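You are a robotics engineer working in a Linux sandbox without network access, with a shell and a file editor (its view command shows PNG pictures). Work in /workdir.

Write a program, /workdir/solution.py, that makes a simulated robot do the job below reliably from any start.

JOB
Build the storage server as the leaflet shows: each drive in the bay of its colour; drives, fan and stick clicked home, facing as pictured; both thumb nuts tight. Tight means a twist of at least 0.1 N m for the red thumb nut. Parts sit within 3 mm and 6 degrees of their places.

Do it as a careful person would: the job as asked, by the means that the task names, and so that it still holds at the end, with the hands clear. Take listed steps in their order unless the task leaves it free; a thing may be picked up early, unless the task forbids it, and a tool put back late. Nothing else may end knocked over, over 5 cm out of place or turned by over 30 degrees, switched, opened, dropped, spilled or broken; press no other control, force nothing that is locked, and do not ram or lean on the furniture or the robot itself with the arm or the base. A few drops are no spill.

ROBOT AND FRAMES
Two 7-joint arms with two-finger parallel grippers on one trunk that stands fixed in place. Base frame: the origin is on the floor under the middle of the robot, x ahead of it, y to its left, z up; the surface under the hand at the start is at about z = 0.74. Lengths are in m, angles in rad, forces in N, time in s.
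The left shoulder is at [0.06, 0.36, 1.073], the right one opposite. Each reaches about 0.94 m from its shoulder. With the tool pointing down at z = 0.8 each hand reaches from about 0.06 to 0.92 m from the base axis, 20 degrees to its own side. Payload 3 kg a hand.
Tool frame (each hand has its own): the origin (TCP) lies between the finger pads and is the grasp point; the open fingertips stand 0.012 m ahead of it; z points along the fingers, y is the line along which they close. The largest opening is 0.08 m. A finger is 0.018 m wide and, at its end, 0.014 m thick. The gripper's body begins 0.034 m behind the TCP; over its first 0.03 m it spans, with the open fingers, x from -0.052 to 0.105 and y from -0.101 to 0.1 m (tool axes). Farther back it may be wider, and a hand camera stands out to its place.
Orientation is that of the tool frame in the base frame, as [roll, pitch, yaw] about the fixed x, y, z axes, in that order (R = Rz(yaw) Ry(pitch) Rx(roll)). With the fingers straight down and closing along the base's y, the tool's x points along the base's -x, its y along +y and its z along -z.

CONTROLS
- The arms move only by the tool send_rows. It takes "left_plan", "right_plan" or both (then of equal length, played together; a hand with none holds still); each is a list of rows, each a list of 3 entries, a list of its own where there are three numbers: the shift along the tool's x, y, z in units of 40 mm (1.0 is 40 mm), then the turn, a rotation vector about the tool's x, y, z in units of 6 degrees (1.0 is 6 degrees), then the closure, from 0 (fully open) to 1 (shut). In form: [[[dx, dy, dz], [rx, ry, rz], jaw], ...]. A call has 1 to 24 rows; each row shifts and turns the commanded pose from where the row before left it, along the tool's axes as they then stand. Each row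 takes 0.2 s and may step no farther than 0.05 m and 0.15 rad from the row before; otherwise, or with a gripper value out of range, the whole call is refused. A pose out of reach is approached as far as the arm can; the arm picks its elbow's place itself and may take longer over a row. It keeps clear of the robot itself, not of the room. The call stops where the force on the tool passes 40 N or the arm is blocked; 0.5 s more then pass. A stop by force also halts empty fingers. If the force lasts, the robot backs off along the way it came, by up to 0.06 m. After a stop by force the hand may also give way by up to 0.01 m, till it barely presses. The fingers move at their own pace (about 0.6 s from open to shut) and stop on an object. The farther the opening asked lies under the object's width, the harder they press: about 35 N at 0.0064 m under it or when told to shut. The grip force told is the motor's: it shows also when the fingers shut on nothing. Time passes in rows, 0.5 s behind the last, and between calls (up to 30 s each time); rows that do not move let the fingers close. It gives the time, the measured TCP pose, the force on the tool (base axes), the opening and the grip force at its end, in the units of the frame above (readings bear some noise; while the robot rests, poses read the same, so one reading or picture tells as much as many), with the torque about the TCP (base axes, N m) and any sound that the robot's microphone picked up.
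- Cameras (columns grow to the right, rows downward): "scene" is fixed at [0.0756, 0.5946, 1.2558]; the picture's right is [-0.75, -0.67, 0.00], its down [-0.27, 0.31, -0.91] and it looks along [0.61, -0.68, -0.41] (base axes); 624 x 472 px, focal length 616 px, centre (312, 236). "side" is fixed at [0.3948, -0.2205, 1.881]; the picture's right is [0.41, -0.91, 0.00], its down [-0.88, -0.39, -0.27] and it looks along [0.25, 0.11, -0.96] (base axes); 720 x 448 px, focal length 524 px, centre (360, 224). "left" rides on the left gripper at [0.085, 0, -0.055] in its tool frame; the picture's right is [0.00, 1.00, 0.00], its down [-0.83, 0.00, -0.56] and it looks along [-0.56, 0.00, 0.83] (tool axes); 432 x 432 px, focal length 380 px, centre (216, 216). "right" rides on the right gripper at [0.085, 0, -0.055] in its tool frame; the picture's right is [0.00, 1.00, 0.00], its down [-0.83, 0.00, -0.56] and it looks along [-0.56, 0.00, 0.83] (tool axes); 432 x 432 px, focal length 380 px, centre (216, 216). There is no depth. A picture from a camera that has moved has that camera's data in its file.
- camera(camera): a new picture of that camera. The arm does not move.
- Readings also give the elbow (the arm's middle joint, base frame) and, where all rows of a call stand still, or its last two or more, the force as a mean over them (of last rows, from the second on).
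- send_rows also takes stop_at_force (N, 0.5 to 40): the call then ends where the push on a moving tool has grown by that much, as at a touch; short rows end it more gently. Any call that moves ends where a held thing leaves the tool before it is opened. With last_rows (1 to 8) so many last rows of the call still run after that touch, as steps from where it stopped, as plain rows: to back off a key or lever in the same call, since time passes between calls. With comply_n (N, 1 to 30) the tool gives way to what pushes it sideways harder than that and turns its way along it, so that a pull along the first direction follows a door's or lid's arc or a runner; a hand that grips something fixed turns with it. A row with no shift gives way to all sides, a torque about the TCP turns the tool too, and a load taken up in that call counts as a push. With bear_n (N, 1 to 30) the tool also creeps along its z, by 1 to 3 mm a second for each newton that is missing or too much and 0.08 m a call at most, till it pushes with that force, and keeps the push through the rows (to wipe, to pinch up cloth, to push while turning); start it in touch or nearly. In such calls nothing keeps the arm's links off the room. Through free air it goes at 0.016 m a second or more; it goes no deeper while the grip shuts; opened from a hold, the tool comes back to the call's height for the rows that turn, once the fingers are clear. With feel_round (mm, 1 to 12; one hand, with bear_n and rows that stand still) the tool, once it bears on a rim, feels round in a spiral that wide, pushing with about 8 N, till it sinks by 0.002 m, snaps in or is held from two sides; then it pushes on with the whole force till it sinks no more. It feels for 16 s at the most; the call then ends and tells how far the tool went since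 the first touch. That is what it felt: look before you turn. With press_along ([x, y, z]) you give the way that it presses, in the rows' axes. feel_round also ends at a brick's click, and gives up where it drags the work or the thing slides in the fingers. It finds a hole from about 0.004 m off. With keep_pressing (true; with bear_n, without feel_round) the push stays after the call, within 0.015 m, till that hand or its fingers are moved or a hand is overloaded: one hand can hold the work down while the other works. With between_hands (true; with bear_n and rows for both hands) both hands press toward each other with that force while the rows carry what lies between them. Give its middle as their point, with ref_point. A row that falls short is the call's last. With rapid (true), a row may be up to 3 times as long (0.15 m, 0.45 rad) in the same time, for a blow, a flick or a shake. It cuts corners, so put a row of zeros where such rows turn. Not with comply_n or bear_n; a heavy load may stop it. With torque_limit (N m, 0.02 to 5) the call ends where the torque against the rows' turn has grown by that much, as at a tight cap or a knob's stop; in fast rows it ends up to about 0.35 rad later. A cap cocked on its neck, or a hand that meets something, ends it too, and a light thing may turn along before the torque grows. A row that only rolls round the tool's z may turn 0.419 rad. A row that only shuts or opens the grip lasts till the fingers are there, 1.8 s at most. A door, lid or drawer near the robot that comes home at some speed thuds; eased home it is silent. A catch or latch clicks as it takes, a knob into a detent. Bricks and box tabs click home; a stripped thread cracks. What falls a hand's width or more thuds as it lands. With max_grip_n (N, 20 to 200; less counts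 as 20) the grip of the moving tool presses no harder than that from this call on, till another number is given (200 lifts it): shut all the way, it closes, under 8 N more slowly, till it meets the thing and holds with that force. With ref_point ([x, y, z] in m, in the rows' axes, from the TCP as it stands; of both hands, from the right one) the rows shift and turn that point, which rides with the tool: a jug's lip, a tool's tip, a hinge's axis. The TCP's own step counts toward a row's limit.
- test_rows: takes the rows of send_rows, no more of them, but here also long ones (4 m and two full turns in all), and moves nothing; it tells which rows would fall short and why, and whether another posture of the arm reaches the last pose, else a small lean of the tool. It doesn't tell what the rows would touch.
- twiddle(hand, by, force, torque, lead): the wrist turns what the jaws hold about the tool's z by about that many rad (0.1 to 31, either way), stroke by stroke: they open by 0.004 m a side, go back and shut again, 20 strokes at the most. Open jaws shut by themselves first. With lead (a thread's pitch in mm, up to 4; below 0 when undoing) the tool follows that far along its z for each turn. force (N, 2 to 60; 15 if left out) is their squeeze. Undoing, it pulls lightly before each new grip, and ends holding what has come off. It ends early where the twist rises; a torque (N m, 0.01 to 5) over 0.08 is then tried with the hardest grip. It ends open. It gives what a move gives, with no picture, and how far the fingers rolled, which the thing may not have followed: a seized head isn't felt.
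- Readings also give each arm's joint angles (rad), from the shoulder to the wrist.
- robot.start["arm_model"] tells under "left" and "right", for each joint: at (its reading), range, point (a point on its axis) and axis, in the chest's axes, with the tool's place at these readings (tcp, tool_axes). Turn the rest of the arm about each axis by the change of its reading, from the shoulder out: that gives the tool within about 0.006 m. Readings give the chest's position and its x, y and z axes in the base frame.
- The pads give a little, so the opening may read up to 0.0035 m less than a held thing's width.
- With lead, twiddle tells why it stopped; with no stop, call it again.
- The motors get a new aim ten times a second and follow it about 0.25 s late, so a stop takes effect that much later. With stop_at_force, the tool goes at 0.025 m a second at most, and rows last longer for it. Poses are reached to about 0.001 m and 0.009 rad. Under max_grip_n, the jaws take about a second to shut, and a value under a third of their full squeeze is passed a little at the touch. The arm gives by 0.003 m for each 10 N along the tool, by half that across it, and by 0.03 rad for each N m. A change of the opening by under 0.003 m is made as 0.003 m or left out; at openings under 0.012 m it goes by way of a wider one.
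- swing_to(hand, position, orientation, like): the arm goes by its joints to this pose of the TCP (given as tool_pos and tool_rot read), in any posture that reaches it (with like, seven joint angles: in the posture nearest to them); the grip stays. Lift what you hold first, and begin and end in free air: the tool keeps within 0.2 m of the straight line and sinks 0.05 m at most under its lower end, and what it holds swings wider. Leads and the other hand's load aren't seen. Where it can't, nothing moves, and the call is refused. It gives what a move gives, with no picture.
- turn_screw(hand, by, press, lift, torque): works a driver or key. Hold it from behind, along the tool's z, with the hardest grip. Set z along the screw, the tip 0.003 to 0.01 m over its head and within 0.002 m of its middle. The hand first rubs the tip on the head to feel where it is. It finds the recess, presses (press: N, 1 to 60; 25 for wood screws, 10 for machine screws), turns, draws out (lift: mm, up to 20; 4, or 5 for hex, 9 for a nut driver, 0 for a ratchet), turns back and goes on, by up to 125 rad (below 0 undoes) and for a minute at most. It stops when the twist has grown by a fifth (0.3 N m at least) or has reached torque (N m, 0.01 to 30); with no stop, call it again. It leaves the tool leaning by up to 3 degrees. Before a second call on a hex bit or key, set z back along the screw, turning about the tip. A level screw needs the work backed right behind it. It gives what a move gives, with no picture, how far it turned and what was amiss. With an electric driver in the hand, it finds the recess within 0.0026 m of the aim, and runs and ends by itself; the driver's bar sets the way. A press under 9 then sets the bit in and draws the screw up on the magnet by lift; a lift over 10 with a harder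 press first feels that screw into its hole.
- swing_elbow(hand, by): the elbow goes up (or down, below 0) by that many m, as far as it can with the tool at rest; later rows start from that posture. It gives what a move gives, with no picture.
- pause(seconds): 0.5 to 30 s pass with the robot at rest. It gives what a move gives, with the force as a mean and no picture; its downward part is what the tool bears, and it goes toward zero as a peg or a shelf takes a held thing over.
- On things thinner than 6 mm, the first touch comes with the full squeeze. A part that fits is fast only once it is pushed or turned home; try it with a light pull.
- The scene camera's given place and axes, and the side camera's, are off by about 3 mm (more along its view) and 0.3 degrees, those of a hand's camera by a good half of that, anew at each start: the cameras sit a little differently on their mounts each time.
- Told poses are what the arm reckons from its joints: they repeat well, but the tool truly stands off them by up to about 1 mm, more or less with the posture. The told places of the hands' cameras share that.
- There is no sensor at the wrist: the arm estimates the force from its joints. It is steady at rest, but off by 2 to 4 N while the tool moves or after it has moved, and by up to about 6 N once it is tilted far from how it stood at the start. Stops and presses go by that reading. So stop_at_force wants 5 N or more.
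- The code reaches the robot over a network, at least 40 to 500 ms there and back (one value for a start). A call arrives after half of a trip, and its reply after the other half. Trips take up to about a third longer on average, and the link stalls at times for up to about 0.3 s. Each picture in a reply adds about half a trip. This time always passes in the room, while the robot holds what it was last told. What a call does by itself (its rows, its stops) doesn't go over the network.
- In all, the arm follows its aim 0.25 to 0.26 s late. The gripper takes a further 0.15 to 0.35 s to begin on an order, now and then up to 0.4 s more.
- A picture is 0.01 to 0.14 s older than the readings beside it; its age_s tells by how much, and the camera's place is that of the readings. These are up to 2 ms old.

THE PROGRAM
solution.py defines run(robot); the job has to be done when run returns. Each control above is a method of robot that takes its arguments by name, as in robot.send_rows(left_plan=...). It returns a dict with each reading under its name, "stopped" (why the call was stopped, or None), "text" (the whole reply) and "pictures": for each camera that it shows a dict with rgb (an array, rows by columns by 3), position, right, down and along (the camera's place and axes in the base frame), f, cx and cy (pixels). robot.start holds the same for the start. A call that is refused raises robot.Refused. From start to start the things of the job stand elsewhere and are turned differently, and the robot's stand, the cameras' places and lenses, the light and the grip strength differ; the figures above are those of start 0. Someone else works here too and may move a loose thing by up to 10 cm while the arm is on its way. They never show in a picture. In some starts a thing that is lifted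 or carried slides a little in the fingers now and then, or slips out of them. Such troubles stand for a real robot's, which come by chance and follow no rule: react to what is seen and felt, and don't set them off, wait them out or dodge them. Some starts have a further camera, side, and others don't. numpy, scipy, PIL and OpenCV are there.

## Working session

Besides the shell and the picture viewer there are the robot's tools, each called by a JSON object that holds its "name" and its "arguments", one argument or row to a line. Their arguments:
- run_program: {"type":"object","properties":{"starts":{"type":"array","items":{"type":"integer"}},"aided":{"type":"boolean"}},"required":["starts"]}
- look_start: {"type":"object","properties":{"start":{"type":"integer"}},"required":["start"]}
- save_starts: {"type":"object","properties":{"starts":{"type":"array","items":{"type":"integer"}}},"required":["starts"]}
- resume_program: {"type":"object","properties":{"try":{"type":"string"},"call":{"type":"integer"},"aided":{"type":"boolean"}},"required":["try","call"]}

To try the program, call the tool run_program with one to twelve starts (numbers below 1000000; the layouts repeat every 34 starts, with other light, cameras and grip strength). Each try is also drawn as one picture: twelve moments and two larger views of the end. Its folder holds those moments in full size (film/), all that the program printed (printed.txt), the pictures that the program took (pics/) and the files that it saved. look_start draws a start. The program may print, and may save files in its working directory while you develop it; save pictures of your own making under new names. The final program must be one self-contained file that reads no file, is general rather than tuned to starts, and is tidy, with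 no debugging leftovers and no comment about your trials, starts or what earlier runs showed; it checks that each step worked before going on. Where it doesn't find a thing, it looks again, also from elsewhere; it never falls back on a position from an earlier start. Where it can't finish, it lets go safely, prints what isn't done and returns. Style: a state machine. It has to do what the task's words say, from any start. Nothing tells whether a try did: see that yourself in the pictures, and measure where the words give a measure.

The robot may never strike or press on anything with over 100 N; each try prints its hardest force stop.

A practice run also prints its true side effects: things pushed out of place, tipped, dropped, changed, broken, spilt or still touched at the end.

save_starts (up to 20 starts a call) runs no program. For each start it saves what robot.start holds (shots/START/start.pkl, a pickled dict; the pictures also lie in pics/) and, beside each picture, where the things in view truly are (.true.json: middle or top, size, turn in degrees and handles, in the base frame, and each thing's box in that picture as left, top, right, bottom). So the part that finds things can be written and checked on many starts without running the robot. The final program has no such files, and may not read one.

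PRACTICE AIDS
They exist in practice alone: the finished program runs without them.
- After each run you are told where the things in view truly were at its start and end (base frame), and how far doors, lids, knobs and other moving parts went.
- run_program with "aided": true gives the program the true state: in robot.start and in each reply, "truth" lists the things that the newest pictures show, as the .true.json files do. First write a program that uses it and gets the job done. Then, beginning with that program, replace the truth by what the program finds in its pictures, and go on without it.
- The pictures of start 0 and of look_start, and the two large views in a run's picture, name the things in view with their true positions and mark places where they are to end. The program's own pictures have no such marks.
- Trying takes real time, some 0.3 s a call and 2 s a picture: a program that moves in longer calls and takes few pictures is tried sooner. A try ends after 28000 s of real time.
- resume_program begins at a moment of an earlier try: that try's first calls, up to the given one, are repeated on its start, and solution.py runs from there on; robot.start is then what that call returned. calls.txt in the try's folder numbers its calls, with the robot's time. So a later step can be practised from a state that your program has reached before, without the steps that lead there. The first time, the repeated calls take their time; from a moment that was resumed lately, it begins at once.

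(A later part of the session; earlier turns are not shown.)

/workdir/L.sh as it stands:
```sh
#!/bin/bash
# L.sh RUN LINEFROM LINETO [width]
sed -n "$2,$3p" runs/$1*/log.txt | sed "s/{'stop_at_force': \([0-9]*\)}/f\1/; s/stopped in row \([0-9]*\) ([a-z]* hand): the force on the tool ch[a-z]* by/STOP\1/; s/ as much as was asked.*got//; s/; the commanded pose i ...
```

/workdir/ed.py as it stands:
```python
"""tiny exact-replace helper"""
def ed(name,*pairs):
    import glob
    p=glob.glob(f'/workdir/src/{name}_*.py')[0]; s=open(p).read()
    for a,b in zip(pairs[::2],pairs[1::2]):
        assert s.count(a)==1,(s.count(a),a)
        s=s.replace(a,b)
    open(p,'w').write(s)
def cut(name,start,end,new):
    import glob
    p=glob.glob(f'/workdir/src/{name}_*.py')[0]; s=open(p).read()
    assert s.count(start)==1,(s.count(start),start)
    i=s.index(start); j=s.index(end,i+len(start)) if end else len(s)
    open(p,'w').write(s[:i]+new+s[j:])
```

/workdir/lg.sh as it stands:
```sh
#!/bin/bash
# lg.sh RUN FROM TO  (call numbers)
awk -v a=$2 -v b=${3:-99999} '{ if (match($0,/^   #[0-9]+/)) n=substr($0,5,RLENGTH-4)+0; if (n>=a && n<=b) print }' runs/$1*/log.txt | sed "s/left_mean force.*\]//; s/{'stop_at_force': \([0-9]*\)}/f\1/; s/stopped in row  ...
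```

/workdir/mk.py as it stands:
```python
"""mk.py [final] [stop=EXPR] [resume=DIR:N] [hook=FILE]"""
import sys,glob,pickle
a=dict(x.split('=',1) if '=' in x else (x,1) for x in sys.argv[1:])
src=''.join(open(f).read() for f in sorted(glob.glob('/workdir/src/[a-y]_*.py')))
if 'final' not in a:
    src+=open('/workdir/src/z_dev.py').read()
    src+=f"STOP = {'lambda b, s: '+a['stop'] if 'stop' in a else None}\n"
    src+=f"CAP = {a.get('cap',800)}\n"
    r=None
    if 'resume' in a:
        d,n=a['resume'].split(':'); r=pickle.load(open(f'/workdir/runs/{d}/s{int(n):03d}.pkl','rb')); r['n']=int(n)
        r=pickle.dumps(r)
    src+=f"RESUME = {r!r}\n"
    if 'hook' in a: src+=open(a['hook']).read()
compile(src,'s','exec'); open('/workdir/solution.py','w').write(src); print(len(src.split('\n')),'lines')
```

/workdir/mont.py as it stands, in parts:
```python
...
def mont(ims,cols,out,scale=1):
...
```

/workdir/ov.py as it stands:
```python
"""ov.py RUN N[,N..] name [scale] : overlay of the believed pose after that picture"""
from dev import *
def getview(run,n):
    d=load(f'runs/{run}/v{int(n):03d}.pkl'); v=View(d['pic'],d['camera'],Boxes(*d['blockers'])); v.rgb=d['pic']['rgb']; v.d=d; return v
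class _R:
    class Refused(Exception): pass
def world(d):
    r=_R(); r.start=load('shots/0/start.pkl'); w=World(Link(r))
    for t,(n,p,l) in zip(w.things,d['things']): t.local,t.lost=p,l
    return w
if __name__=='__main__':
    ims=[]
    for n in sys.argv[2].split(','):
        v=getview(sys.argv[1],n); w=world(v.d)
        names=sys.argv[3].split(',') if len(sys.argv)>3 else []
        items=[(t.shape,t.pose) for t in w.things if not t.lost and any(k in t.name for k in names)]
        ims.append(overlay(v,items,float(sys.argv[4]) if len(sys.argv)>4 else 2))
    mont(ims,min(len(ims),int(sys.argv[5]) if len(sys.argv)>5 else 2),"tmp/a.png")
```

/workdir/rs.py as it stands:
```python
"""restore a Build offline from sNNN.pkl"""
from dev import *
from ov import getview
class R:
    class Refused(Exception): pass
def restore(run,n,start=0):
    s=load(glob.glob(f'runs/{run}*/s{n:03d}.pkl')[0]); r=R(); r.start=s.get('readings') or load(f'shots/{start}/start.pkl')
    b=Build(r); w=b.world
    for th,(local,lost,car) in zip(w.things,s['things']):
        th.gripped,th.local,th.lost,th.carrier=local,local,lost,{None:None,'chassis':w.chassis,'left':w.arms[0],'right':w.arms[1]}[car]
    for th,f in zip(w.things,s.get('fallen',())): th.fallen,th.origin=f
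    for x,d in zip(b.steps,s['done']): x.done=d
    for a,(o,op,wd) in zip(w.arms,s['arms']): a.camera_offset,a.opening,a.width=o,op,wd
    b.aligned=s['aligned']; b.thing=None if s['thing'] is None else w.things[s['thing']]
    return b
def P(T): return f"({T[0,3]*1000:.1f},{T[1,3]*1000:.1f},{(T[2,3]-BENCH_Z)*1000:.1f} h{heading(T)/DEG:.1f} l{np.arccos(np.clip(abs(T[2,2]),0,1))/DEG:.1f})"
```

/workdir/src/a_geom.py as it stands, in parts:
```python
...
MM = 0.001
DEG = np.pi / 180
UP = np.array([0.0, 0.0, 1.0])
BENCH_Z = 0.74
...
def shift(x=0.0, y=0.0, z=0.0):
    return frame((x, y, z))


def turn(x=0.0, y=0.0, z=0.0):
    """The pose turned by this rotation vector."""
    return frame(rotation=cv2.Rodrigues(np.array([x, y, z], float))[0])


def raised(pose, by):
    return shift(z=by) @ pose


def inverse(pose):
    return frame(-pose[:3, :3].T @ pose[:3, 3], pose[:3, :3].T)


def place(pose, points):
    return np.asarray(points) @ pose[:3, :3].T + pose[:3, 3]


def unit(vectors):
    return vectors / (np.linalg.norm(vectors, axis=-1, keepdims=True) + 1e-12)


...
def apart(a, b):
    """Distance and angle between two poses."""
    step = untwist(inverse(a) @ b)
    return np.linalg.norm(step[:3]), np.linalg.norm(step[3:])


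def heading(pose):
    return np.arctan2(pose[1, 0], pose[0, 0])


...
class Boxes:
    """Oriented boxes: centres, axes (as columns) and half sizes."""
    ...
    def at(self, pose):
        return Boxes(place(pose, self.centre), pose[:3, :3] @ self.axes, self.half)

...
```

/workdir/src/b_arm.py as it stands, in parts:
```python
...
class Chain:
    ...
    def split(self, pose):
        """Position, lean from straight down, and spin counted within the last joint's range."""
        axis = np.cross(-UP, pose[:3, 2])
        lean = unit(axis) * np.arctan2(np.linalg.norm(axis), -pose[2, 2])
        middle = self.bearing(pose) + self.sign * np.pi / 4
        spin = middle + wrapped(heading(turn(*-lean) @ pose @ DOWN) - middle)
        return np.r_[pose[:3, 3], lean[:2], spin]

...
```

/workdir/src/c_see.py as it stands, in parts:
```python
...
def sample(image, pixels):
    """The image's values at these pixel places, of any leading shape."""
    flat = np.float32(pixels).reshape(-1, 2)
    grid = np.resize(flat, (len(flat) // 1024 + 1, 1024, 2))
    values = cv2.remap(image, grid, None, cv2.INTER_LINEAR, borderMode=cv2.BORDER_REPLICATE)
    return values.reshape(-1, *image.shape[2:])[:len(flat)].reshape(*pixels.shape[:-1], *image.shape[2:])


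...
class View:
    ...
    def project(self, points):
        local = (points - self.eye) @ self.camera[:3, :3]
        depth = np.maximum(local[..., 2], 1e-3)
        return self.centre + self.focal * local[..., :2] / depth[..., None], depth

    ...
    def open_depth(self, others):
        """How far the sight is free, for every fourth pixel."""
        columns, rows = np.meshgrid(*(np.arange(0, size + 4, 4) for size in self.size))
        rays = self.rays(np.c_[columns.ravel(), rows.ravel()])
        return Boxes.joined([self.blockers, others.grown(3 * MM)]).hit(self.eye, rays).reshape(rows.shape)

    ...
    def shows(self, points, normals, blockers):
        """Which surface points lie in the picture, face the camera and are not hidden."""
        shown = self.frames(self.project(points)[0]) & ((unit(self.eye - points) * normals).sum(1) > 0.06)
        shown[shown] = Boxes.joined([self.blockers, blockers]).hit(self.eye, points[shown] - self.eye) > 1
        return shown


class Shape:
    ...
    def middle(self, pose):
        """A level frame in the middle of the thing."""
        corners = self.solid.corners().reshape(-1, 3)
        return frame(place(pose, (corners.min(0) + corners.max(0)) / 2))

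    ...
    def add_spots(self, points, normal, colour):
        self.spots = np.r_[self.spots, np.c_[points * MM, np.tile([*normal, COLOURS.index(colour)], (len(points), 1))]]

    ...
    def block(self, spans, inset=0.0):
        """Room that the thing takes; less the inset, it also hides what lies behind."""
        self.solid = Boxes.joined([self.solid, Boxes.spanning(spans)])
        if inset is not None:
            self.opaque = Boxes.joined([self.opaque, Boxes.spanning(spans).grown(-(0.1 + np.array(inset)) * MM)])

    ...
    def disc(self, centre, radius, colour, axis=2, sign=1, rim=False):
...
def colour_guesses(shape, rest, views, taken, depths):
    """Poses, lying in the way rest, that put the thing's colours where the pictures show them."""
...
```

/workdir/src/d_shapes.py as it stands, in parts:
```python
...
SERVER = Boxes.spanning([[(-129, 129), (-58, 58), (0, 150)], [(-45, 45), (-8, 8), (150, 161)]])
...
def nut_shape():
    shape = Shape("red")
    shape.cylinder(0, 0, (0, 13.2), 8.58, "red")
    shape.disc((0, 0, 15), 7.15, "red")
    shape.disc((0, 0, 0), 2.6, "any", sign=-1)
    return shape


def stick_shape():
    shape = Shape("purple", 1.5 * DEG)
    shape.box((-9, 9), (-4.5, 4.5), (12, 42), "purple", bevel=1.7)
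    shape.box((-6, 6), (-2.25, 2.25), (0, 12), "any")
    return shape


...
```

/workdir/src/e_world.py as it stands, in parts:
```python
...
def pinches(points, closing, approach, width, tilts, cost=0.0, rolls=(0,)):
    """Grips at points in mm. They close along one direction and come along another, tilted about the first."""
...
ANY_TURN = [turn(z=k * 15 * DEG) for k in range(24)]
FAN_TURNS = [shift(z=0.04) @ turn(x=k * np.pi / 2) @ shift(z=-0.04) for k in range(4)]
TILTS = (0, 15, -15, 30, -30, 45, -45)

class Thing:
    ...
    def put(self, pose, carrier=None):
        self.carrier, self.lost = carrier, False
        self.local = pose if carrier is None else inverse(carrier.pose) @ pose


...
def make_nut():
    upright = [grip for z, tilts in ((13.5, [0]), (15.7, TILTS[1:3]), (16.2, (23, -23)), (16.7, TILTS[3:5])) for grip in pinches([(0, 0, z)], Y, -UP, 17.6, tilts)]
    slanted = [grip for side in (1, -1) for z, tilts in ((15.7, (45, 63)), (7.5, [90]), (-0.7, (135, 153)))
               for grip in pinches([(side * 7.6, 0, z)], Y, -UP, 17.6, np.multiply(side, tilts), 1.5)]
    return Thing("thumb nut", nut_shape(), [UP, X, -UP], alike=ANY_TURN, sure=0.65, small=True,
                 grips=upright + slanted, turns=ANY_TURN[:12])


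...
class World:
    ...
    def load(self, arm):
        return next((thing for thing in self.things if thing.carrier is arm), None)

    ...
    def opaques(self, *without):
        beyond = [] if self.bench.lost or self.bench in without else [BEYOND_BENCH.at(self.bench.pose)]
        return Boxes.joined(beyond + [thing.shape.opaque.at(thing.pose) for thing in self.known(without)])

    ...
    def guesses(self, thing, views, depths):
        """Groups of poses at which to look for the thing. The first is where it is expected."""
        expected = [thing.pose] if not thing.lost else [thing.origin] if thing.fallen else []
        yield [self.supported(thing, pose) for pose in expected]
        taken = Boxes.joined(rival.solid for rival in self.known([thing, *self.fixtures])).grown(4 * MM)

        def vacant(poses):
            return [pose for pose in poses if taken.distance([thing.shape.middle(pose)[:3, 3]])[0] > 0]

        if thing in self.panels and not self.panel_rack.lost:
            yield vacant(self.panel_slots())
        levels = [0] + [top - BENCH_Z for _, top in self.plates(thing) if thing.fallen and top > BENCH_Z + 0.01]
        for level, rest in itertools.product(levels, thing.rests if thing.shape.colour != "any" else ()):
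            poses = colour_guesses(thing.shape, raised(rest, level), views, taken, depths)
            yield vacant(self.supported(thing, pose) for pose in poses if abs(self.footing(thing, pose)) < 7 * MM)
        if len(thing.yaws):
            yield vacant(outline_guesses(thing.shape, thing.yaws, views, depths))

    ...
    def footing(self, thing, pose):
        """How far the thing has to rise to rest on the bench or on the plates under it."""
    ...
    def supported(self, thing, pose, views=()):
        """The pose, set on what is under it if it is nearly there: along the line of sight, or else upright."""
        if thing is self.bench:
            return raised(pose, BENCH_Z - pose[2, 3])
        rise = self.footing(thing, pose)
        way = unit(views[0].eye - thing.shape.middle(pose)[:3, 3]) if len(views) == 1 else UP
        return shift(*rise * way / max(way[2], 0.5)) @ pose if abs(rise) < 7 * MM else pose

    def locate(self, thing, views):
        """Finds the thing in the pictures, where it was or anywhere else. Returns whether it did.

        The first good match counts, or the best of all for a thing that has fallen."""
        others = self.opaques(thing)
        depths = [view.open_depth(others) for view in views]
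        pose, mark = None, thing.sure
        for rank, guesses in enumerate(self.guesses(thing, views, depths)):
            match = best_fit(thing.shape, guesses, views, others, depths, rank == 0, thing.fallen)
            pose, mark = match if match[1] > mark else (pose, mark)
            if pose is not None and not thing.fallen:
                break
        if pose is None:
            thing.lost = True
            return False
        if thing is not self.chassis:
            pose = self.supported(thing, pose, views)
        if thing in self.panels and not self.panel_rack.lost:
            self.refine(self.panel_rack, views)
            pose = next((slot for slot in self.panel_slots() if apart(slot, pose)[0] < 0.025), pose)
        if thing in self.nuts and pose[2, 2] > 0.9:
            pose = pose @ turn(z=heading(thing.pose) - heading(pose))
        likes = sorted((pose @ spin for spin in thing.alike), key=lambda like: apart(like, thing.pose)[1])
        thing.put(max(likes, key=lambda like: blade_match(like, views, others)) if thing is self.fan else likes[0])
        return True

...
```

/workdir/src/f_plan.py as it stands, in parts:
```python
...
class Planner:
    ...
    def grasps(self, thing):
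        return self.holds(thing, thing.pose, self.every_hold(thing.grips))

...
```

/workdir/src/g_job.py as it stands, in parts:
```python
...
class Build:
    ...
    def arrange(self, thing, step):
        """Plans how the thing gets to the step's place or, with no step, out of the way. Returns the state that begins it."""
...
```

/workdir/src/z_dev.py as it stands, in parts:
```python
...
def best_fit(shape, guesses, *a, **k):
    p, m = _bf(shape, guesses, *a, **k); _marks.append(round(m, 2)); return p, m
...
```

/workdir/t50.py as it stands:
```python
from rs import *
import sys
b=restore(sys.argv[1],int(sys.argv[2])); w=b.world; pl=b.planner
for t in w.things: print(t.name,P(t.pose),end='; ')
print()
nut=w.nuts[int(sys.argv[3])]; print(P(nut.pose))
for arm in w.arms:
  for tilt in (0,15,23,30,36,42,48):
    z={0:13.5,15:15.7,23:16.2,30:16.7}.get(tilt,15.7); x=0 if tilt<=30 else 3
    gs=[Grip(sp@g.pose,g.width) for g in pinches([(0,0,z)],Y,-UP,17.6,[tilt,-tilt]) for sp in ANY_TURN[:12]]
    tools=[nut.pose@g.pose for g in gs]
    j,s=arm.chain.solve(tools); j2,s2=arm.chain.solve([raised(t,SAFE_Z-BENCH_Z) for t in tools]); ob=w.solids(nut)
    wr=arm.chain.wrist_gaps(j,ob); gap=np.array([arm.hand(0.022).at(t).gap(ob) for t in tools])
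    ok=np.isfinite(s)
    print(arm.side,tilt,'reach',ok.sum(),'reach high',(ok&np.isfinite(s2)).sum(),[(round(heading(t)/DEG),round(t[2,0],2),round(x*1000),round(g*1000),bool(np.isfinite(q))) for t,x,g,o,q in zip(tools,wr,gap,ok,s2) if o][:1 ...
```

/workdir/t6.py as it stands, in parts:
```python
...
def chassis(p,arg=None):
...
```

View /workdir/tmp/a.png

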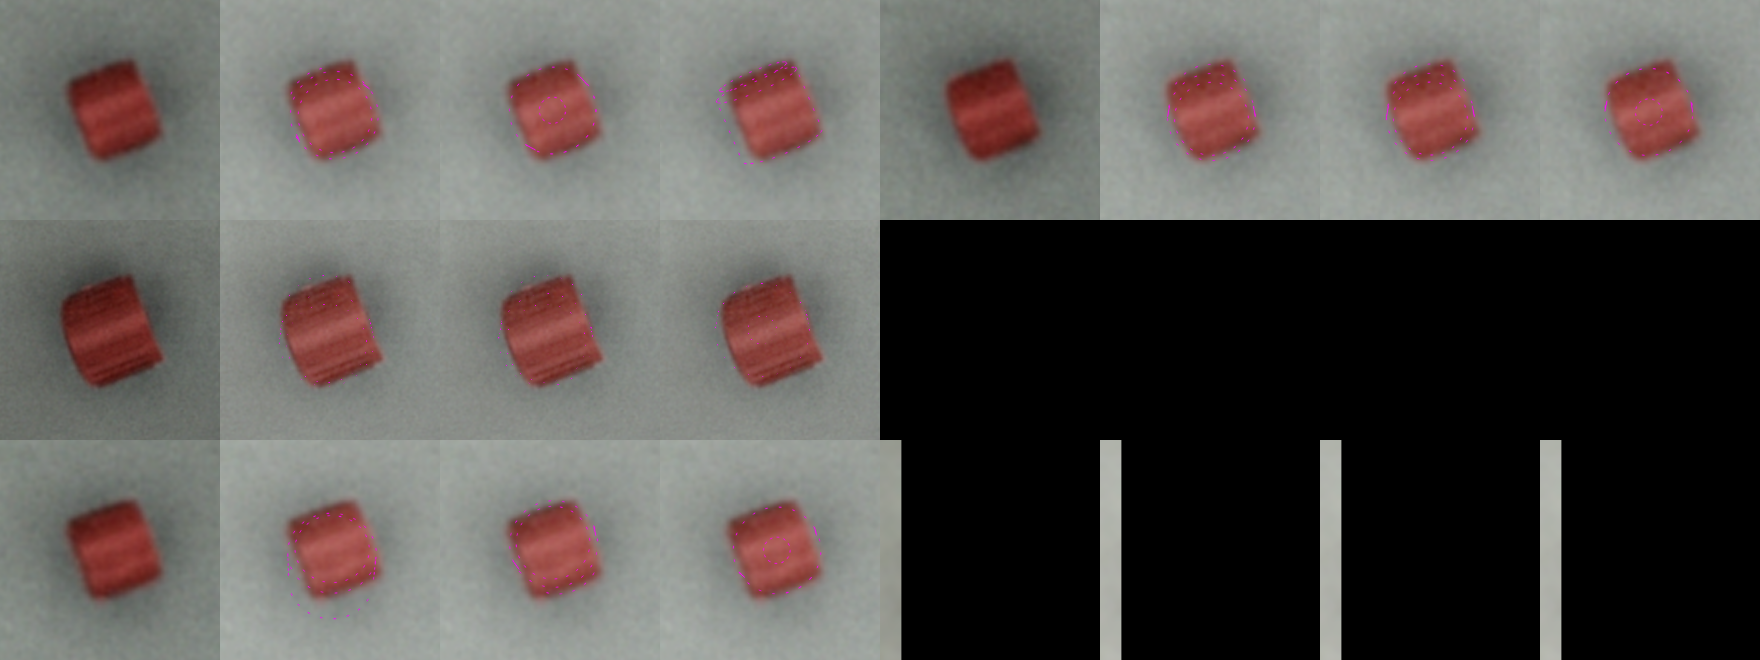

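```bash
cd /workdir && python - <<'E'
from ed import *
ed('e','''    upright = [grip for z, tilts in ((13.5, [0]), (15.7, TILTS[1:3]), (16.2, (23, -23)), (16.7, TILTS[3:5])) for grip in pinches([(0, 0, z)], Y, -UP, 17.6, tilts)]
''','''    upright = [grip for z, tilt in ((13.5, 0), (15.7, 15), (16.2, 23), (16.7, 30), (16.7, 36))
               for grip in pinches([(0, 0, z)], Y, -UP, 17.6, {tilt, -tilt})]
''')
ed('d','''    shape.disc((0, 0, 0), 2.6, "any", sign=-1)
''','''    shape.disc((0, 0, 0), 2.6, "any", sign=-1)
    for angle in np.arange(0, 360, 30) * DEG:
        outward = np.array([np.cos(angle), np.sin(angle), 0])
        shape.add_spots(8.8 * outward + np.outer([3, 10.5], UP), outward, "red")
''')
E
cat > t51.py <<'E'
"""marks of each rest for every saved picture of a loose nut"""
from rs import *
from ov import world
import os,random
random.seed(1)
cases=[]
for f in sorted(glob.glob('runs/03[345]*/v*.pkl')):
    if os.path.getsize(f)<1000: continue
    d=load(f)
    for t in d['truth'] or ():
        if 'nut' in t['name'] and t['centre'][2]<0.80:
            c=np.array(t['centre']); eye=d['camera'][:3,3]; l=(c-eye)@d['camera'][:3,:3]
            if l[2]>0.05 and np.abs(l[:2]/l[2]).max()<0.5 and np.linalg.norm(c-d['tool'][:3,3])>0.03: cases.append((f,c,t['tilt'],t['yaw'],np.linalg.norm(l)))
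pickle.dump(cases,open('tmp/nutcases.pkl','wb'))
import collections
print(collections.Counter((round(t/45)*45,round(r/0.1)) for _,_,t,_,r in cases))
print(collections.Counter((f.split('/')[1],round(t/45)*45) for f,_,t,_,r in cases if t>30))
E
time python t51.py
```

```text
Counter({(0, 6): 399, (0, 3): 172, (0, 5): 157, (0, 4): 118, (0, 1): 76, (90, 6): 48, (0, 2): 37, (0, 7): 34, (90, 3): 34, (180, 13): 32, (90, 1): 21, (180, 14): 16, (180, 6): 12, (180, 5): 7, (90, 5): 6, (90, 14): 5, (180, 3): 4, (90, 7): 3, (180, 2): 2, (180, 4): 1, (180, 1): 1, (90, 2): 1, (180, 11): 1, (180, 12): 1, (0, 8): 1})
Counter({('035_start73', 90): 72, ('034_start9', 180): 50, ('035_start107', 90): 34, ('033_start83', 180): 20, ('034_start26', 90): 6, ('034_start9', 90): 5, ('034_start26', 180): 4, ('035_start91', 180): 3, ('033_start89', 90): 1})
real	0m1.421s
user	0m0.550s
sys	0m0.726s
```

```bash
cd /workdir && cat > t52.py <<'E'
from rs import *
from ov import world
import random,collections
random.seed(2)
cases=load('tmp/nutcases.pkl'); by=collections.defaultdict(list)
for c in cases:
    if c[4]<0.75: by[round(c[2]/90)*90, 'near' if c[4]<0.2 else 'mid' if c[4]<0.42 else 'far'].append(c)
w0=None
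for key in sorted(by):
    rows=[]
    for f,c,tilt,yaw,r in random.sample(by[key],min(len(by[key]),int(sys.argv[1]))):
        run,n=f.split('/')[1],int(f[-7:-4]); v=getview(run,n)
        w0=w0 or world(v.d); w=w0
        for t,(_,p,l) in zip(w.things,v.d['things']): t.local,t.lost=p,l
        nut=w.nuts[0]; w.nuts[0].lost=w.nuts[1].lost=True
        others=w.opaques(nut); depths=[v.open_depth(others)]
        if not v.shows(c[None],unit(v.eye-c)[None],others)[0]: continue
        lev=c[2]-0.748 if c[2]>0.752 else 0; res=[]
        for rest in nut.rests:
            g=[p for p in colour_guesses(nut.shape,raised(rest,lev),[v],Boxes(),depths) if np.linalg.norm(nut.shape.middle(p)[:3,3]-c)<0.02][:1]
            spins=ANY_TURN[::2] if abs(rest[2,2])<0.5 else ANY_TURN[:1]
            rr=[best_fit(nut.shape,[nut.shape.middle(p)@s@inverse(nut.shape.middle(p))@p for p in g],[v],others,depths,False,False) for s in spins]
            res.append(sorted(rr,key=lambda x:-x[1]))
        m=[x[0][1] for x in res]
        if max(m)<0.3: continue
        extra=''
        if key[0]==90 and res[1][0][0] is not None:
            z=res[1][0][0][:3,2]; opp=max([mm for q,mm in res[1] if q is not None and q[:3,2]@z<0],default=0)
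            extra=f"/{np.arctan2(z[1],z[0])/DEG:.0f}:{m[1]-opp:.2f}"
        rows.append((m[key[0]//90]-max(x for i,x in enumerate(m) if i!=key[0]//90),f"{run[2:3]}-{run[9:]}#{n}[{m[0]*100:.0f} {m[1]*100:.0f} {m[2]*100:.0f}]{extra}"))
    rows.sort(); print(key,len(rows),'margins',np.percentile([r[0] for r in rows],[0,10,50,100]) if rows else '',' '.join(r[1] for r in rows[:7]))
E
time python t52.py 30
```

```text
(0, 'far') 19 margins [0.05 0.12 0.16 0.75] 3-89#33[79 74 62] 3-88#190[79 71 58] 4-0#4[80 67 59] 5-107#113[79 65 58] 4-9#42[82 68 68] 3-84#181[64 49 45] 3-84#201[82 64 67]
(0, 'mid') 28 margins [0.04 0.06 0.14 0.83] 5-90#341[82 78 67] 5-91#68[82 77 61] 3-85#262[82 76 71] 5-110#250[80 74 71] 5-110#275[80 73 71] 5-88#40[81 74 68] 5-110#275[79 61 71]
(0, 'near') 29 margins [-0.04  0.07  0.11  0.2 ] 5-89#46[60 54 64] 5-88#77[72 56 67] 4-0#18[75 62 69] 5-110#51[76 69 62] 3-96#102[74 52 66] 5-110#19[79 72 65] 4-9#94[79 70 71]
(90, 'far') 30 margins [-0.14 -0.1  -0.03  0.14] 5-73#407[73 60 56]/-142:0.03 5-107#66[76 64 56]/-154:0.05 5-73#235[72 62 52]/-143:0.02 5-73#313[74 64 51]/-139:0.02 4-26#105[77 67 59]/-117:0.04 5-107#126[73 65 55]/-161:0.06 5-73#275[70 62 54]/127:0.01
(90, 'mid') 30 margins [0.04 0.05 0.1  0.18] 5-73#145[62 66 50]/-43:0.06 5-107#138[70 74 60]/-69:0.00 5-107#192[71 75 60]/107:0.03 5-107#188[68 73 61]/110:0.01 5-73#87[60 66 48]/-40:0.07 5-107#45[70 77 59]/110:0.02 5-107#185[69 77 58]/109:0.03
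(90, 'near') 21 margins [0.12 0.15 0.19 0.27] 5-107#88[56 68 46]/110:0.02 5-107#107[59 72 49]/109:0.08 5-107#140[55 70 47]/-70:0.00 5-107#47[58 73 52]/109:0.04 5-73#203[56 74 24]/-45:0.00 5-73#337[56 74 36]/136:0.00 5-73#394[55 73 34]/136:0.00
(180, 'far') 17 margins [-0.11 -0.11 -0.07 -0.03] 3-83#251[77 81 70] 3-83#245[77 80 69] 3-83#63[81 62 70] 3-83#248[78 80 69] 3-83#255[78 79 69] 3-83#263[78 79 70] 3-83#237[77 80 71]
(180, 'mid') 6 margins [0.   0.   0.04 0.07] 3-83#221[80 79 80] 4-26#122[73 55 74] 3-83#96[78 71 80] 3-83#98[79 74 83] 3-83#136[76 66 82] 3-83#138[77 71 84]
(180, 'near') 1 margins [-0.05 -0.05 -0.05 -0.05] 4-26#79[64 70 65]
real	1m14.413s
user	1m33.205s
sys	0m1.173s
```

```bash
cd /workdir && cat > t53.py <<'E'
from rs import *
cases={(f.split('/')[1][2:3]+'-'+f.split('/')[1][9:],int(f[-7:-4]),round(t/90)*90):(f,c) for f,c,t,y,r in load('tmp/nutcases.pkl')}
ims=[]
for k in [('4-26',79,180),('4-26',122,180),('3-83',221,180),('3-83',96,180),('3-83',138,180),('3-83',251,180),('5-89',46,0),('5-88',77,0),('5-90',341,0),('5-107',140,90),('5-107',88,90),('5-73',203,90),('5-107',138,90),('4-0',18,0)]:
    f,c=cases[k]; v=getview(f.split('/')[1],k[1]); px,dep=v.project(c); r=int(0.018*v.focal/dep)
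    im=cv2.copyMakeBorder(v.rgb[:,:,::-1].copy(),99,99,99,99,0); x,y=px.astype(int)+99
    im=cv2.resize(im[y-r:y+r,x-r:x+r],(200,200),interpolation=cv2.INTER_CUBIC); cv2.putText(im,f"{k} {dep:.2f}",(2,12),0,0.4,(0,255,255)); ims.append(im)
mont(ims,7,'tmp/a.png')
E
python t53.py
```

```text
(no output)
```

View /workdir/tmp/a.png

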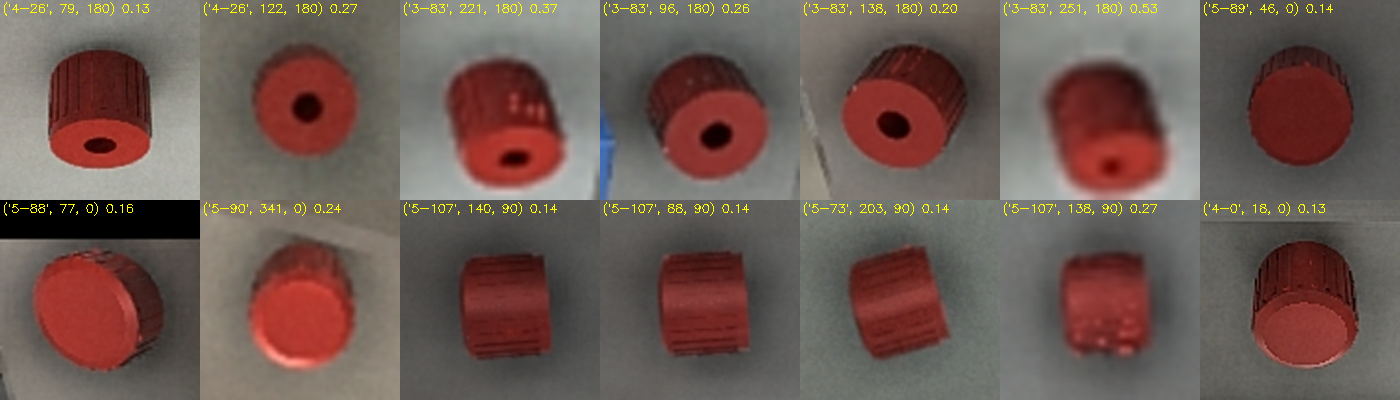

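```bash
cd /workdir && python - <<'E'
from ed import *
ed('d','''def stick_shape():''','''def hole_match(pose, views, others):
    """How well a nut's ends look as they should in this pose: the open one dark in its middle, the capped one plain."""
    circle = np.array([[np.cos(angle), np.sin(angle), 0] for angle in np.arange(8) * np.pi / 4])
    match = 0.0
    for view, (z, sign) in itertools.product(views, ((0, -1), (15, 1))):
        points, normal = place(pose, (np.r_[circle, 5 * circle] + z * UP) * MM), sign * pose[:3, 2]
        if unit(view.eye - points[0]) @ normal > 0.3 and view.shows(points, normal, others).all():
            light = sample(view.root, view.project(points)[0])[:, 0]
            match += sign * (light[:8].min() / np.median(light[8:]) - 0.9)
    return match


def stick_shape():''')
ed('e','''            yield vacant(self.supported(thing, pose) for pose in poses if abs(self.footing(thing, pose)) < 7 * MM)
''','''            poses = vacant(self.supported(thing, pose) for pose in poses if abs(self.footing(thing, pose)) < 7 * MM)
            for spin in ANY_TURN[::2] if thing in self.nuts and abs(rest[2, 2]) < 0.5 else ANY_TURN[:1]:
                yield [thing.shape.middle(pose) @ spin @ inverse(thing.shape.middle(pose)) @ pose for pose in poses]
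''','''or the best of all for a thing that has fallen."""''','''or the best of all for a nut or a thing that has fallen."""''',
'''            pose, mark = match if match[1] > mark else (pose, mark)
            if pose is not None and not thing.fallen:
''','''            if match[1] > mark:
                pose, mark = match[0], match[1] + 0.03 * (rank == 0)
            if pose is not None and not thing.fallen and thing not in self.nuts:
''','''        if thing in self.nuts and pose[2, 2] > 0.9:
            pose = pose @ turn(z=heading(thing.pose) - heading(pose))
''','''        if thing in self.nuts:
            ends = sorted((pose, pose @ NUT_FLIP), key=lambda end: end[:3, 2] @ thing.pose[:3, 2] < -0.5)
            pose = max(ends, key=lambda end: hole_match(end, views, others))
            pose = pose @ turn(z=heading(inverse(pose) @ thing.pose))
''','''TILTS = (0,''','''NUT_FLIP = shift(z=0.015) @ turn(x=np.pi)
TILTS = (0,''')
E
grep -n "def heading" -A3 src/a_geom.py
cat > t54.py <<'E'
from rs import *
from ov import world
import random,collections
random.seed(3)
cases=load('tmp/nutcases.pkl'); by=collections.defaultdict(list)
for c in cases:
    if c[4]<0.75: by[round(c[2]/90)*90, 'near' if c[4]<0.2 else 'mid' if c[4]<0.42 else 'far'].append(c)
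w=None
for key in sorted(by):
    rows=[];hm=[];bad=[];miss=0
    for f,c,tilt,yaw,r in random.sample(by[key],min(len(by[key]),int(sys.argv[1]))):
        run,n=f.split('/')[1],int(f[-7:-4]); v=getview(run,n)
        w=w or world(v.d)
        for t,(_,p,l) in zip(w.things,v.d['things']): t.local,t.lost=p,l
        nut=min(w.nuts,key=lambda t:np.linalg.norm(t.pose[:3,3]-c)); nut.put(shift(*c[:2]+0.001,max(c[2]-0.0075,BENCH_Z) if tilt<30 or c[2]>0.752 else BENCH_Z))
        if not v.shows(c[None],unit(v.eye-c)[None],w.opaques(*w.nuts))[0]: continue
        if not w.locate(nut,[v]) or np.linalg.norm(nut.shape.middle(nut.pose)[:3,3]-c)>0.02: miss+=1; continue
        t=np.arccos(np.clip(nut.pose[2,2],-1,1))/DEG; h=hole_match(nut.pose,[v],w.opaques(nut)); hm.append(h)
        tag=f"{run[2:3]}-{run[9:]}#{n}"
        if abs(t-key[0])>20: bad.append(f"{tag}:{t:.0f}")
        elif key[0]==90: rows.append(f"{run[9:]}:{np.arctan2(*nut.pose[1::-1,2])/DEG:.0f}/{h:.2f}")
    print(key,len(hm),'miss',miss,'bad',len(bad),bad[:5],'hole',np.percentile(hm,[0,10,50,100]) if hm else '',' '.join(sorted(rows)))
E
time python t54.py 40
```

```text
70:def heading(pose):
71-    return np.arctan2(pose[1, 0], pose[0, 0])
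72-
73-
(0, 'far') 31 miss 1 bad 2 ['5-91#176:90', '5-108#150:90'] hole [0.04 0.1  0.11 0.12] 
(0, 'mid') 31 miss 5 bad 0 [] hole [0.09 0.09 0.1  0.12] 
(0, 'near') 39 miss 1 bad 0 [] hole [0.   0.09 0.1  0.11] 
(90, 'far') 39 miss 1 bad 29 ['5-73#176:0', '5-107#159:0', '5-73#132:0', '5-73#254:0', '5-73#313:0'] hole [0.   0.04 0.11 0.14] 107:-71/0.00 107:109/0.08 107:114/0.07 107:116/0.06 73:129/0.00 73:135/0.04 73:137/0.04 73:138/0.05 73:144/0.05 89:90/0.00
(90, 'mid') 35 miss 0 bad 0 [] hole [0. 0. 0. 0.] 107:-69/0.00 107:-71/0.00 107:-71/0.00 107:107/0.00 107:109/0.00 107:109/0.00 107:109/0.00 107:110/0.00 107:110/0.00 107:111/0.00 107:111/0.00 107:111/0.00 26:-30/0.00 26:-31/0.00 26:96/0.00 73:-39/0.00 73:-40/0.00 73:-41/0.00 73:-43/0.00 73:-43/0.00 73:-44/0.00 73:-45/0.00 73:-45/0.00 73:-45/0.00 73:135/0.00 73:135/0.00 73:136/0.00 73:136/0.00 73:136/0.00 73:136/0.00 73:136/0.00 73:137/0.00 73:137/0.00 73:139/0.00 73:141/0.00
(90, 'near') 21 miss 0 bad 0 [] hole [0. 0. 0. 0.] 107:-71/0.00 107:109/0.00 107:109/0.00 107:109/0.00 26:-30/0.00 73:-41/0.00 73:-44/0.00 73:-44/0.00 73:-44/0.00 73:-45/0.00 73:-45/0.00 73:-45/0.00 73:-45/0.00 73:136/0.00 73:136/0.00 73:136/0.00 73:136/0.00 73:136/0.00 73:136/0.00 73:140/0.00 73:141/0.00
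(180, 'far') 17 miss 0 bad 7 ['3-83#255:0', '3-83#237:90', '3-83#234:90', '3-83#230:90', '3-83#245:90'] hole [0.01 0.06 0.11 0.28] 
(180, 'mid') 6 miss 0 bad 0 [] hole [0.2  0.29 0.45 0.49] 
(180, 'near') 1 miss 0 bad 0 [] hole [0.36 0.36 0.36 0.36] 
real	4m35.460s
user	4m56.379s
sys	0m2.077s
```

```bash
cd /workdir && sed -i 's/: miss+=1; continue/: miss+=1; print("  miss",run,n,c,v.project(c)[0],round(r,2)); continue/; s/^for key in sorted(by):/for key in [(0,"mid"),(0,"near")]:/' t54.py && python t54.py 30 | cut -c1-200; grep -n "TROUBLE" runs/035_start91/log.txt | head -5; ls runs/035_start91/s*.pkl | tail -22 | xargs -n1 basename | tr '\n' ' '
```

```text
  miss 033_start73 73 [ 0.9  -0.12  0.75] [ 84.21 147.23] 0.36
  miss 035_start84 186 [ 0.6  -0.42  0.75] [344.52 159.06] 0.28
(0, 'mid') 25 miss 2 bad 0 [] hole [0.09 0.1  0.1  0.12] 
  miss 034_start26 20 [0.85 0.11 0.75] [212.81 312.74] 0.15
(0, 'near') 28 miss 1 bad 0 [] hole [0.   0.08 0.1  0.1 ] 
276:TROUBLE the jaws did not get round the fan
583:TROUBLE the thumb nut is not home
602:TROUBLE no way to take the thumb nut
605:TROUBLE no way to take the thumb nut
608:TROUBLE no way to take the thumb nut
s048.pkl s060.pkl s068.pkl s078.pkl s102.pkl s119.pkl s137.pkl s154.pkl s163.pkl s184.pkl s192.pkl s217.pkl s229.pkl s245.pkl s266.pkl s287.pkl s304.pkl s323.pkl s325.pkl s330.pkl s346.pkl s359.pkl 
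```

```bash
cd /workdir && cat > t55.py <<'E'
from rs import *
ims=[]
for run,n,c in [('033_start73',73,(84,147)),('035_start84',186,(344,159)),('034_start26',20,(212,312))]:
    v=getview(run,n); im=v.rgb[:,:,::-1].copy(); cv2.circle(im,c,25,(255,0,255),1); ims.append(cv2.resize(im,(300,300)))
mont(ims,3,'tmp/a.png')
E
python t55.py; ./L.sh 035_start91 560 603 140; sed -i 's/for tilt in (0,15,23,30,36,42,48)/for tilt in (0,15,23,30,36)/; s/\[(round(heading(t)\/DEG),round(t\[2,0\],2),round(x\*1000),round(g\*1000),bool(np.isfinite(q))) for t,x,g,o,q in zip(tools,wr,gap,ok,s2) if o\]\[:12\]/[(round(heading(t)\/DEG),round(x*1000),round(g*1000)) for t,x,g,o,q in zip(tools,wr,gap,ok,s2) if o and g>-0.004][:9]/' t50.py; python t50.py 035_start91 359 0 | cut -c1-900
```

```text
 locate thumb nut True [0.79] (574.4,-574.8,0.0 h-84.5 l0.0) d[-0.1 0.4 -0. ][-0. 0. -0.]
 #334 t1193 r 14 f10 p[574.1 -575.3 53.6] F[-0.1 0.9 0.8] gap38.0/0 
 locate thumb nut True [0.8] (575.0,-574.8,0.0 h-84.5 l0.1) d[0. 0.6 0. ][0. 0. -0.]
 #336 t1196 r 6 f10 p[575.5 -574.2 13.6] F[0.3 0.7 1. ] gap38.0/0 
 #337 t1198 r 2 p[575.5 -574.2 13.4] F[0.3 0.7 1. ] gap17.5/22 
 #338 t1200 r 8 f25 p[575.6 -574.6 24.7] F[0.2 -0.7 -2. ] gap17.5/21 
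CARRY thumb nut
 #339 t1206 r 24 p[621.9 -302.8 140. ] F[-0.1 -0.1 0.9] gap17.5/20 
 #340 t1210 r 20 p[663.3 -60.3 179.2] F[1.3 -1. 1. ] gap17.1/21 
 #341 t1213 r 5 f12 p[670.8 -18.7 165.8] F[1. -0.1 1.1] gap17.1/20 
 gauge thumb nut 0.57 (670.0,-18.7,152.5 h-90.4 l0.0) d[0. -0.4 0. ][-0.5 -0.2 0. ]
 refine chassis 0.19 (668.0,-135.3,6.1 h-91.2 l0.5) d[1. -0.3 4.6][-0. 0.1 -0.5]
INSERT thumb nut
 #343 t1216 r 9 f9 p[671.2 -19.2 157. ] F[-2.2 -1.5 8.4] gap17.1/21 
SCREW thumb nut
 #344 t1236 r twiddle {'by': 20, 'force': 15, 'torque': 0.2, 'lead': 0.8} p[668.8 -21. 153.9] F[0.4 0.4 0.7] gap4.6/17 fingers rolled: 1.571
 #345 t1238 r 7 p[669. -21.1 186.8] F[-0.6 0.3 -0.1] gap30.4/0 
CHECK thumb nut
 locate thumb nut False [0.05, 0.0, 0.0, 0.0, 0.0, 0.0, 0.0, 0.05, 0.0, 0.0] (670.5,-19.5,142.6 h-91.2 l0.5) d[0. 0. 0.][0. 0. 0.]
TROUBLE the thumb nut is not home
RECOVER thumb nut
CHOOSE 
SURVEY 
 #347 t1242 r 20 p[448.5 -500.6 380.5] F[1.8 1.1 0.8] gap30.4/0 
 #348 t1248 l 24 p[511.7 341.9 400. ] F[-0.1 2.2 0.6] gap79.4/0 
 #349 t1251 l 14 p[546.8 249.6 410.8] F[0.9 4.3 -0.6] gap79.4/0 
 #351 t1254 l 9 p[547.2 -10.4 412.2] F[-0.4 3.1 -2.2] gap79.4/0 
 #353 t1259 l 24 p[485.4 312.2 391.8] F[-0.6 2. -0.4] gap79.4/0 
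 #354 t1263 l 14 p[449.3 500. 380.9] F[-1.6 2.5 0.3] gap79.4/0 
 #355 t1268 r 24 p[511.4 -342.2 400.1] F[1. -0.3 0.2] gap80.2/0 
 #356 t1272 r 14 p[547.8 -249.5 411.3] F[1.3 -1.2 0.9] gap80.2/0 
 #358 t1274 r 8 p[578.5 -464.9 410.6] F[0.4 -0.5 0.7] gap80.2/0 
 locate thumb nut True [0.05, 0.84, 0.65, 0.84, 0.0, 0.0, 0.0, 0.77, 0.0, 0.68] (662.9,20.8,13.2 h77.7 l0.0) d[-39.1 -8.5 -129.7][17.4 178.7
CHOOSE 
TROUBLE no way to take the thumb nut
RECOVER thumb nut
bench (562.9,-147.8,0.0 h-90.2 l0.2); leaflet (952.3,-118.9,1.6 h-87.9 l0.0); chassis (668.0,-135.3,6.1 h-91.2 l0.5); lid (668.0,-136.5,138.6 h-91.2 l0.5); panel rack (661.5,-417.9,0.2 h-90.1 l0.1); blue drive (667.0,-183.6,33.7 h-91.2 l0.5); green drive (667.7,-151.6,33.9 h-91.2 l0.5); yellow drive (668.4,-119.6,34.2 h-91.2 l0.5); red drive (669.0,-87.6,34.5 h-91.2 l0.5); dust filter (669.8,-50.6,34.8 h-91.2 l0.5); boot stick (762.7,206.1,4.1 h-98.1 l1.1); rack (661.4,135.4,0.1 h-90.3 l0.0); side panel (615.0,-134.5,34.1 h-91.2 l0.5); side panel (721.0,-136.7,34.1 h-91.2 l0.5); fan (666.2,-222.6,33.3 h-91.2 l0.5); thumb nut (662.9,20.8,13.2 h77.7 l0.0); thumb nut (665.5,-253.5,140.5 h-91.2 l0.5); 
(662.9,20.8,13.2 h77.7 l0.0)
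left 0 reach 0 reach high 0 []
left 15 reach 0 reach high 0 []
left 23 reach 0 reach high 0 []
left 30 reach 0 reach high 0 []
left 36 reach 0 reach high 0 []
right 0 reach 0 reach high 0 []
right 15 reach 0 reach high 0 []
right 23 reach 0 reach high 0 []
right 30 reach 0 reach high 0 []
right 36 reach 0 reach high 0 []
```

View /workdir/tmp/a.png

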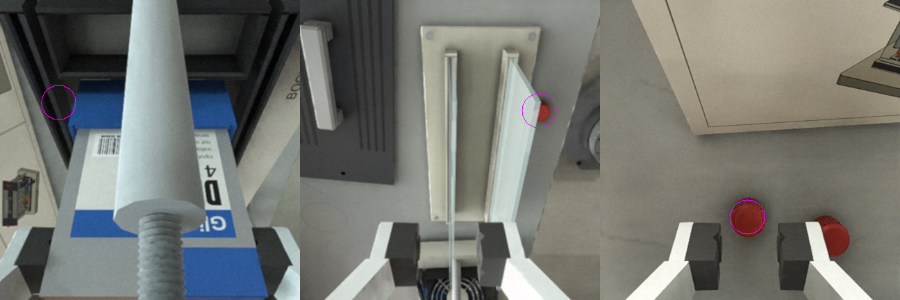

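```bash
cd /workdir && python - <<'E'
from ed import *
ed('d','''    shape.disc((0, 0, 15), 7.15, "red")
''','''    shape.block(((-7, 7), (-7, 7), (13.2, 15)), None)
    shape.disc((0, 0, 15), 7.15, "red")
''')
E
cat > t56.py <<'E'
from rs import *
b=restore('035_start91',359); w=b.world; pl=b.planner; nut=w.nuts[0]
w.chassis.put(raised(w.chassis.pose,-0.006)); ko=SERVER.at(w.chassis.pose); step=b.steps[9]; b.keep_out=ko
for name,rest in [('down',nut.rests[2]),('up',nut.rests[0])]+[(f'side{a}',turn(z=a*DEG)@nut.rests[1]) for a in (0,45,90,135,180,225,270,315)]:
  out=[]
  for x,y in [(0.663,0.021),(0.663,0.008),(0.59,-0.13),(0.745,-0.13),(0.77,-0.13),(0.66,-0.28),(0.85,-0.1)]:
    nut.put(shift(x,y)@rest); t=time.time(); g=pl.grasps(nut)
    try: s=b.arrange(nut,step).name[:4]
    except Trouble: s='NONE'
    out.append(f"{len(g)}:{s}")
  print(name,out)
E
time python t56.py
```

```text
down ['0:NONE', '0:NONE', '0:NONE', '0:NONE', '0:NONE', '0:NONE', '2:NONE']
up ['1:NONE', '0:NONE', '0:NONE', '0:NONE', '0:NONE', '0:NONE', '1:PICK']
side0 ['0:NONE', '0:NONE', '0:NONE', '0:NONE', '0:NONE', '0:NONE', '0:DRAG']
side45 ['0:NONE', '0:NONE', '0:NONE', '0:NONE', '0:NONE', '0:NONE', '0:DRAG']
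side90 ['0:NONE', '0:NONE', '0:NONE', '0:NONE', '0:NONE', '0:NONE', '0:DRAG']
side135 ['0:NONE', '0:NONE', '0:NONE', '0:NONE', '0:NONE', '0:NONE', '0:DRAG']
side180 ['0:NONE', '0:NONE', '0:NONE', '0:NONE', '0:NONE', '0:NONE', '0:DRAG']
side225 ['0:NONE', '0:NONE', '0:NONE', '0:NONE', '0:NONE', '0:NONE', '0:DRAG']
side270 ['0:NONE', '0:NONE', '0:NONE', '0:NONE', '0:NONE', '0:NONE', '0:DRAG']
side315 ['0:NONE', '0:NONE', '0:NONE', '0:NONE', '0:NONE', '0:NONE', '0:DRAG']
real	1m25.402s
user	1m23.093s
sys	0m2.177s
```

```bash
cd /workdir && ./lg.sh 035_start129 154 166 190; python - <<'E'
import pickle,glob
for f in sorted(glob.glob('/workdir/runs/035_start129/v1[5-7]*.pkl'))[:9]:
    d=pickle.load(open(f,'rb')); print(f[-8:],[(t['centre'],t['tilt']) for t in d['truth'] if t['name'].startswith('drive') and 'red' in t['name'] or 'red' in t['name'] and 'nut' not in t['name']])
E
grep -h "slipped\|left the\|leaves" runs/03[35]*/log.txt | grep -c TROUBLE; for d in runs/03[35]*; do grep -B3 "TROUBLE.*slipped" $d/log.txt | grep -v "^--" | awk -v d=${d:5} '/#[0-9]+ t/{l=$0} /TROUBLE/{print d, $3,$4, substr(l,4,95)}'; done | sed "s/{'stop_at_force': \([0-9]*\)}/f\1/; s/  */ /g" | cut -c1-120
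```

```text
 locate yellow drive True [0.86] (618.8,-63.1,29.1 h-89.0 l0.1) d[0.5 0.2 0.1][-0.1 0.2 -0.3] 0.1s
CHOOSE 
 plan red drive seat left cost0.06 tool(609.8,161.4,90.2 h89.8 l0.8) goal(617.8,-30.6,28.9 h-88.7 l0.3) 0.9s
PICK red drive
 #155 t427 l 9 p[608.2 161.8 186.6] F[-1.1 -0.7 0.8] gap80.1/0 
 locate red drive True [0.83] (611.3,160.7,4.2 h-90.0 l0.5) d[1.8 1.8 0.1][0.4 -0.4 0.2] 0.1s
 #157 t430 l 7 f10 p[610.6 160.3 130.9] F[0.2 -0.2 0.8] gap80.1/0 
 locate red drive True [0.84] (611.1,160.5,4.2 h-90.6 l0.2) d[0.2 -0.2 -0. ][0. -0.4 -0.5] 0.1s
 #159 t433 l 6 f10 p[610.8 160.8 89.9] F[-0.5 -0.5 0.4] gap80.1/0 
 #160 t434 l 2 p[610.7 160.9 89.9] F[-1.4 -0.5 0.7] gap70.0/26 
 #161 t437 l 8 f25 p[611. 160.3 102.3] F[-0.3 -0.5 -2.8] gap70.0/25 
CARRY red drive
 #162 t440 l 13 p[610.1 160.8 260.5] F[0. -1.8 -0.2] gap61.9/0 heard: thud | stopped in row 13 (left hand): the held thing left the tool; the commanded pose is now the measured one
TROUBLE the red drive slipped out
RECOVER red drive
 #163 t441 l 2 p[610.2 160.8 260.2] F[0. -1.7 -0.2] gap73.9/0 heard: thud, thud
CHOOSE 
SURVEY 
 #164 t446 l 23 p[547.9 350.5 411.7] F[-1.7 -1.9 -0.8] gap80.1/0 
 #166 t449 l 9 p[546.8 90.3 411.3] F[-2.1 0. 0.4] gap80.1/0 
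v154.pkl []
v156.pkl []
v158.pkl []
v165.pkl []
v167.pkl []
v172.pkl []
v174.pkl []
v176.pkl []
v178.pkl []
6
033_start83 thumb nut #58 t161 l 17 f8 p[552.4 269.3 130.5] F[ 1.3 0.6 -0.9] gap10.1/0 heard: thud
035_start129 red drive #162 t440 l 13 p[610.1 160.8 260.5] F[ 0. -1.8 -0.2] gap61.9/0 heard: thud | stopped in row 1
035_start93 lid slipped #320 t952 r 14 p[ 858. -403.8 146.7] F[0.2 0.2 0.4] gap8.0/0 stopped in row 11 (right hand):
```

```bash
cd /workdir && python - <<'E'
from ed import *
ed('e','''            if match[1] > mark:
''','''            if match[1] > mark and (pose is None or thing.fallen or apart(match[0], pose)[0] < 0.025):
''')
E
python mk.py
```

```text
2136 lines
```

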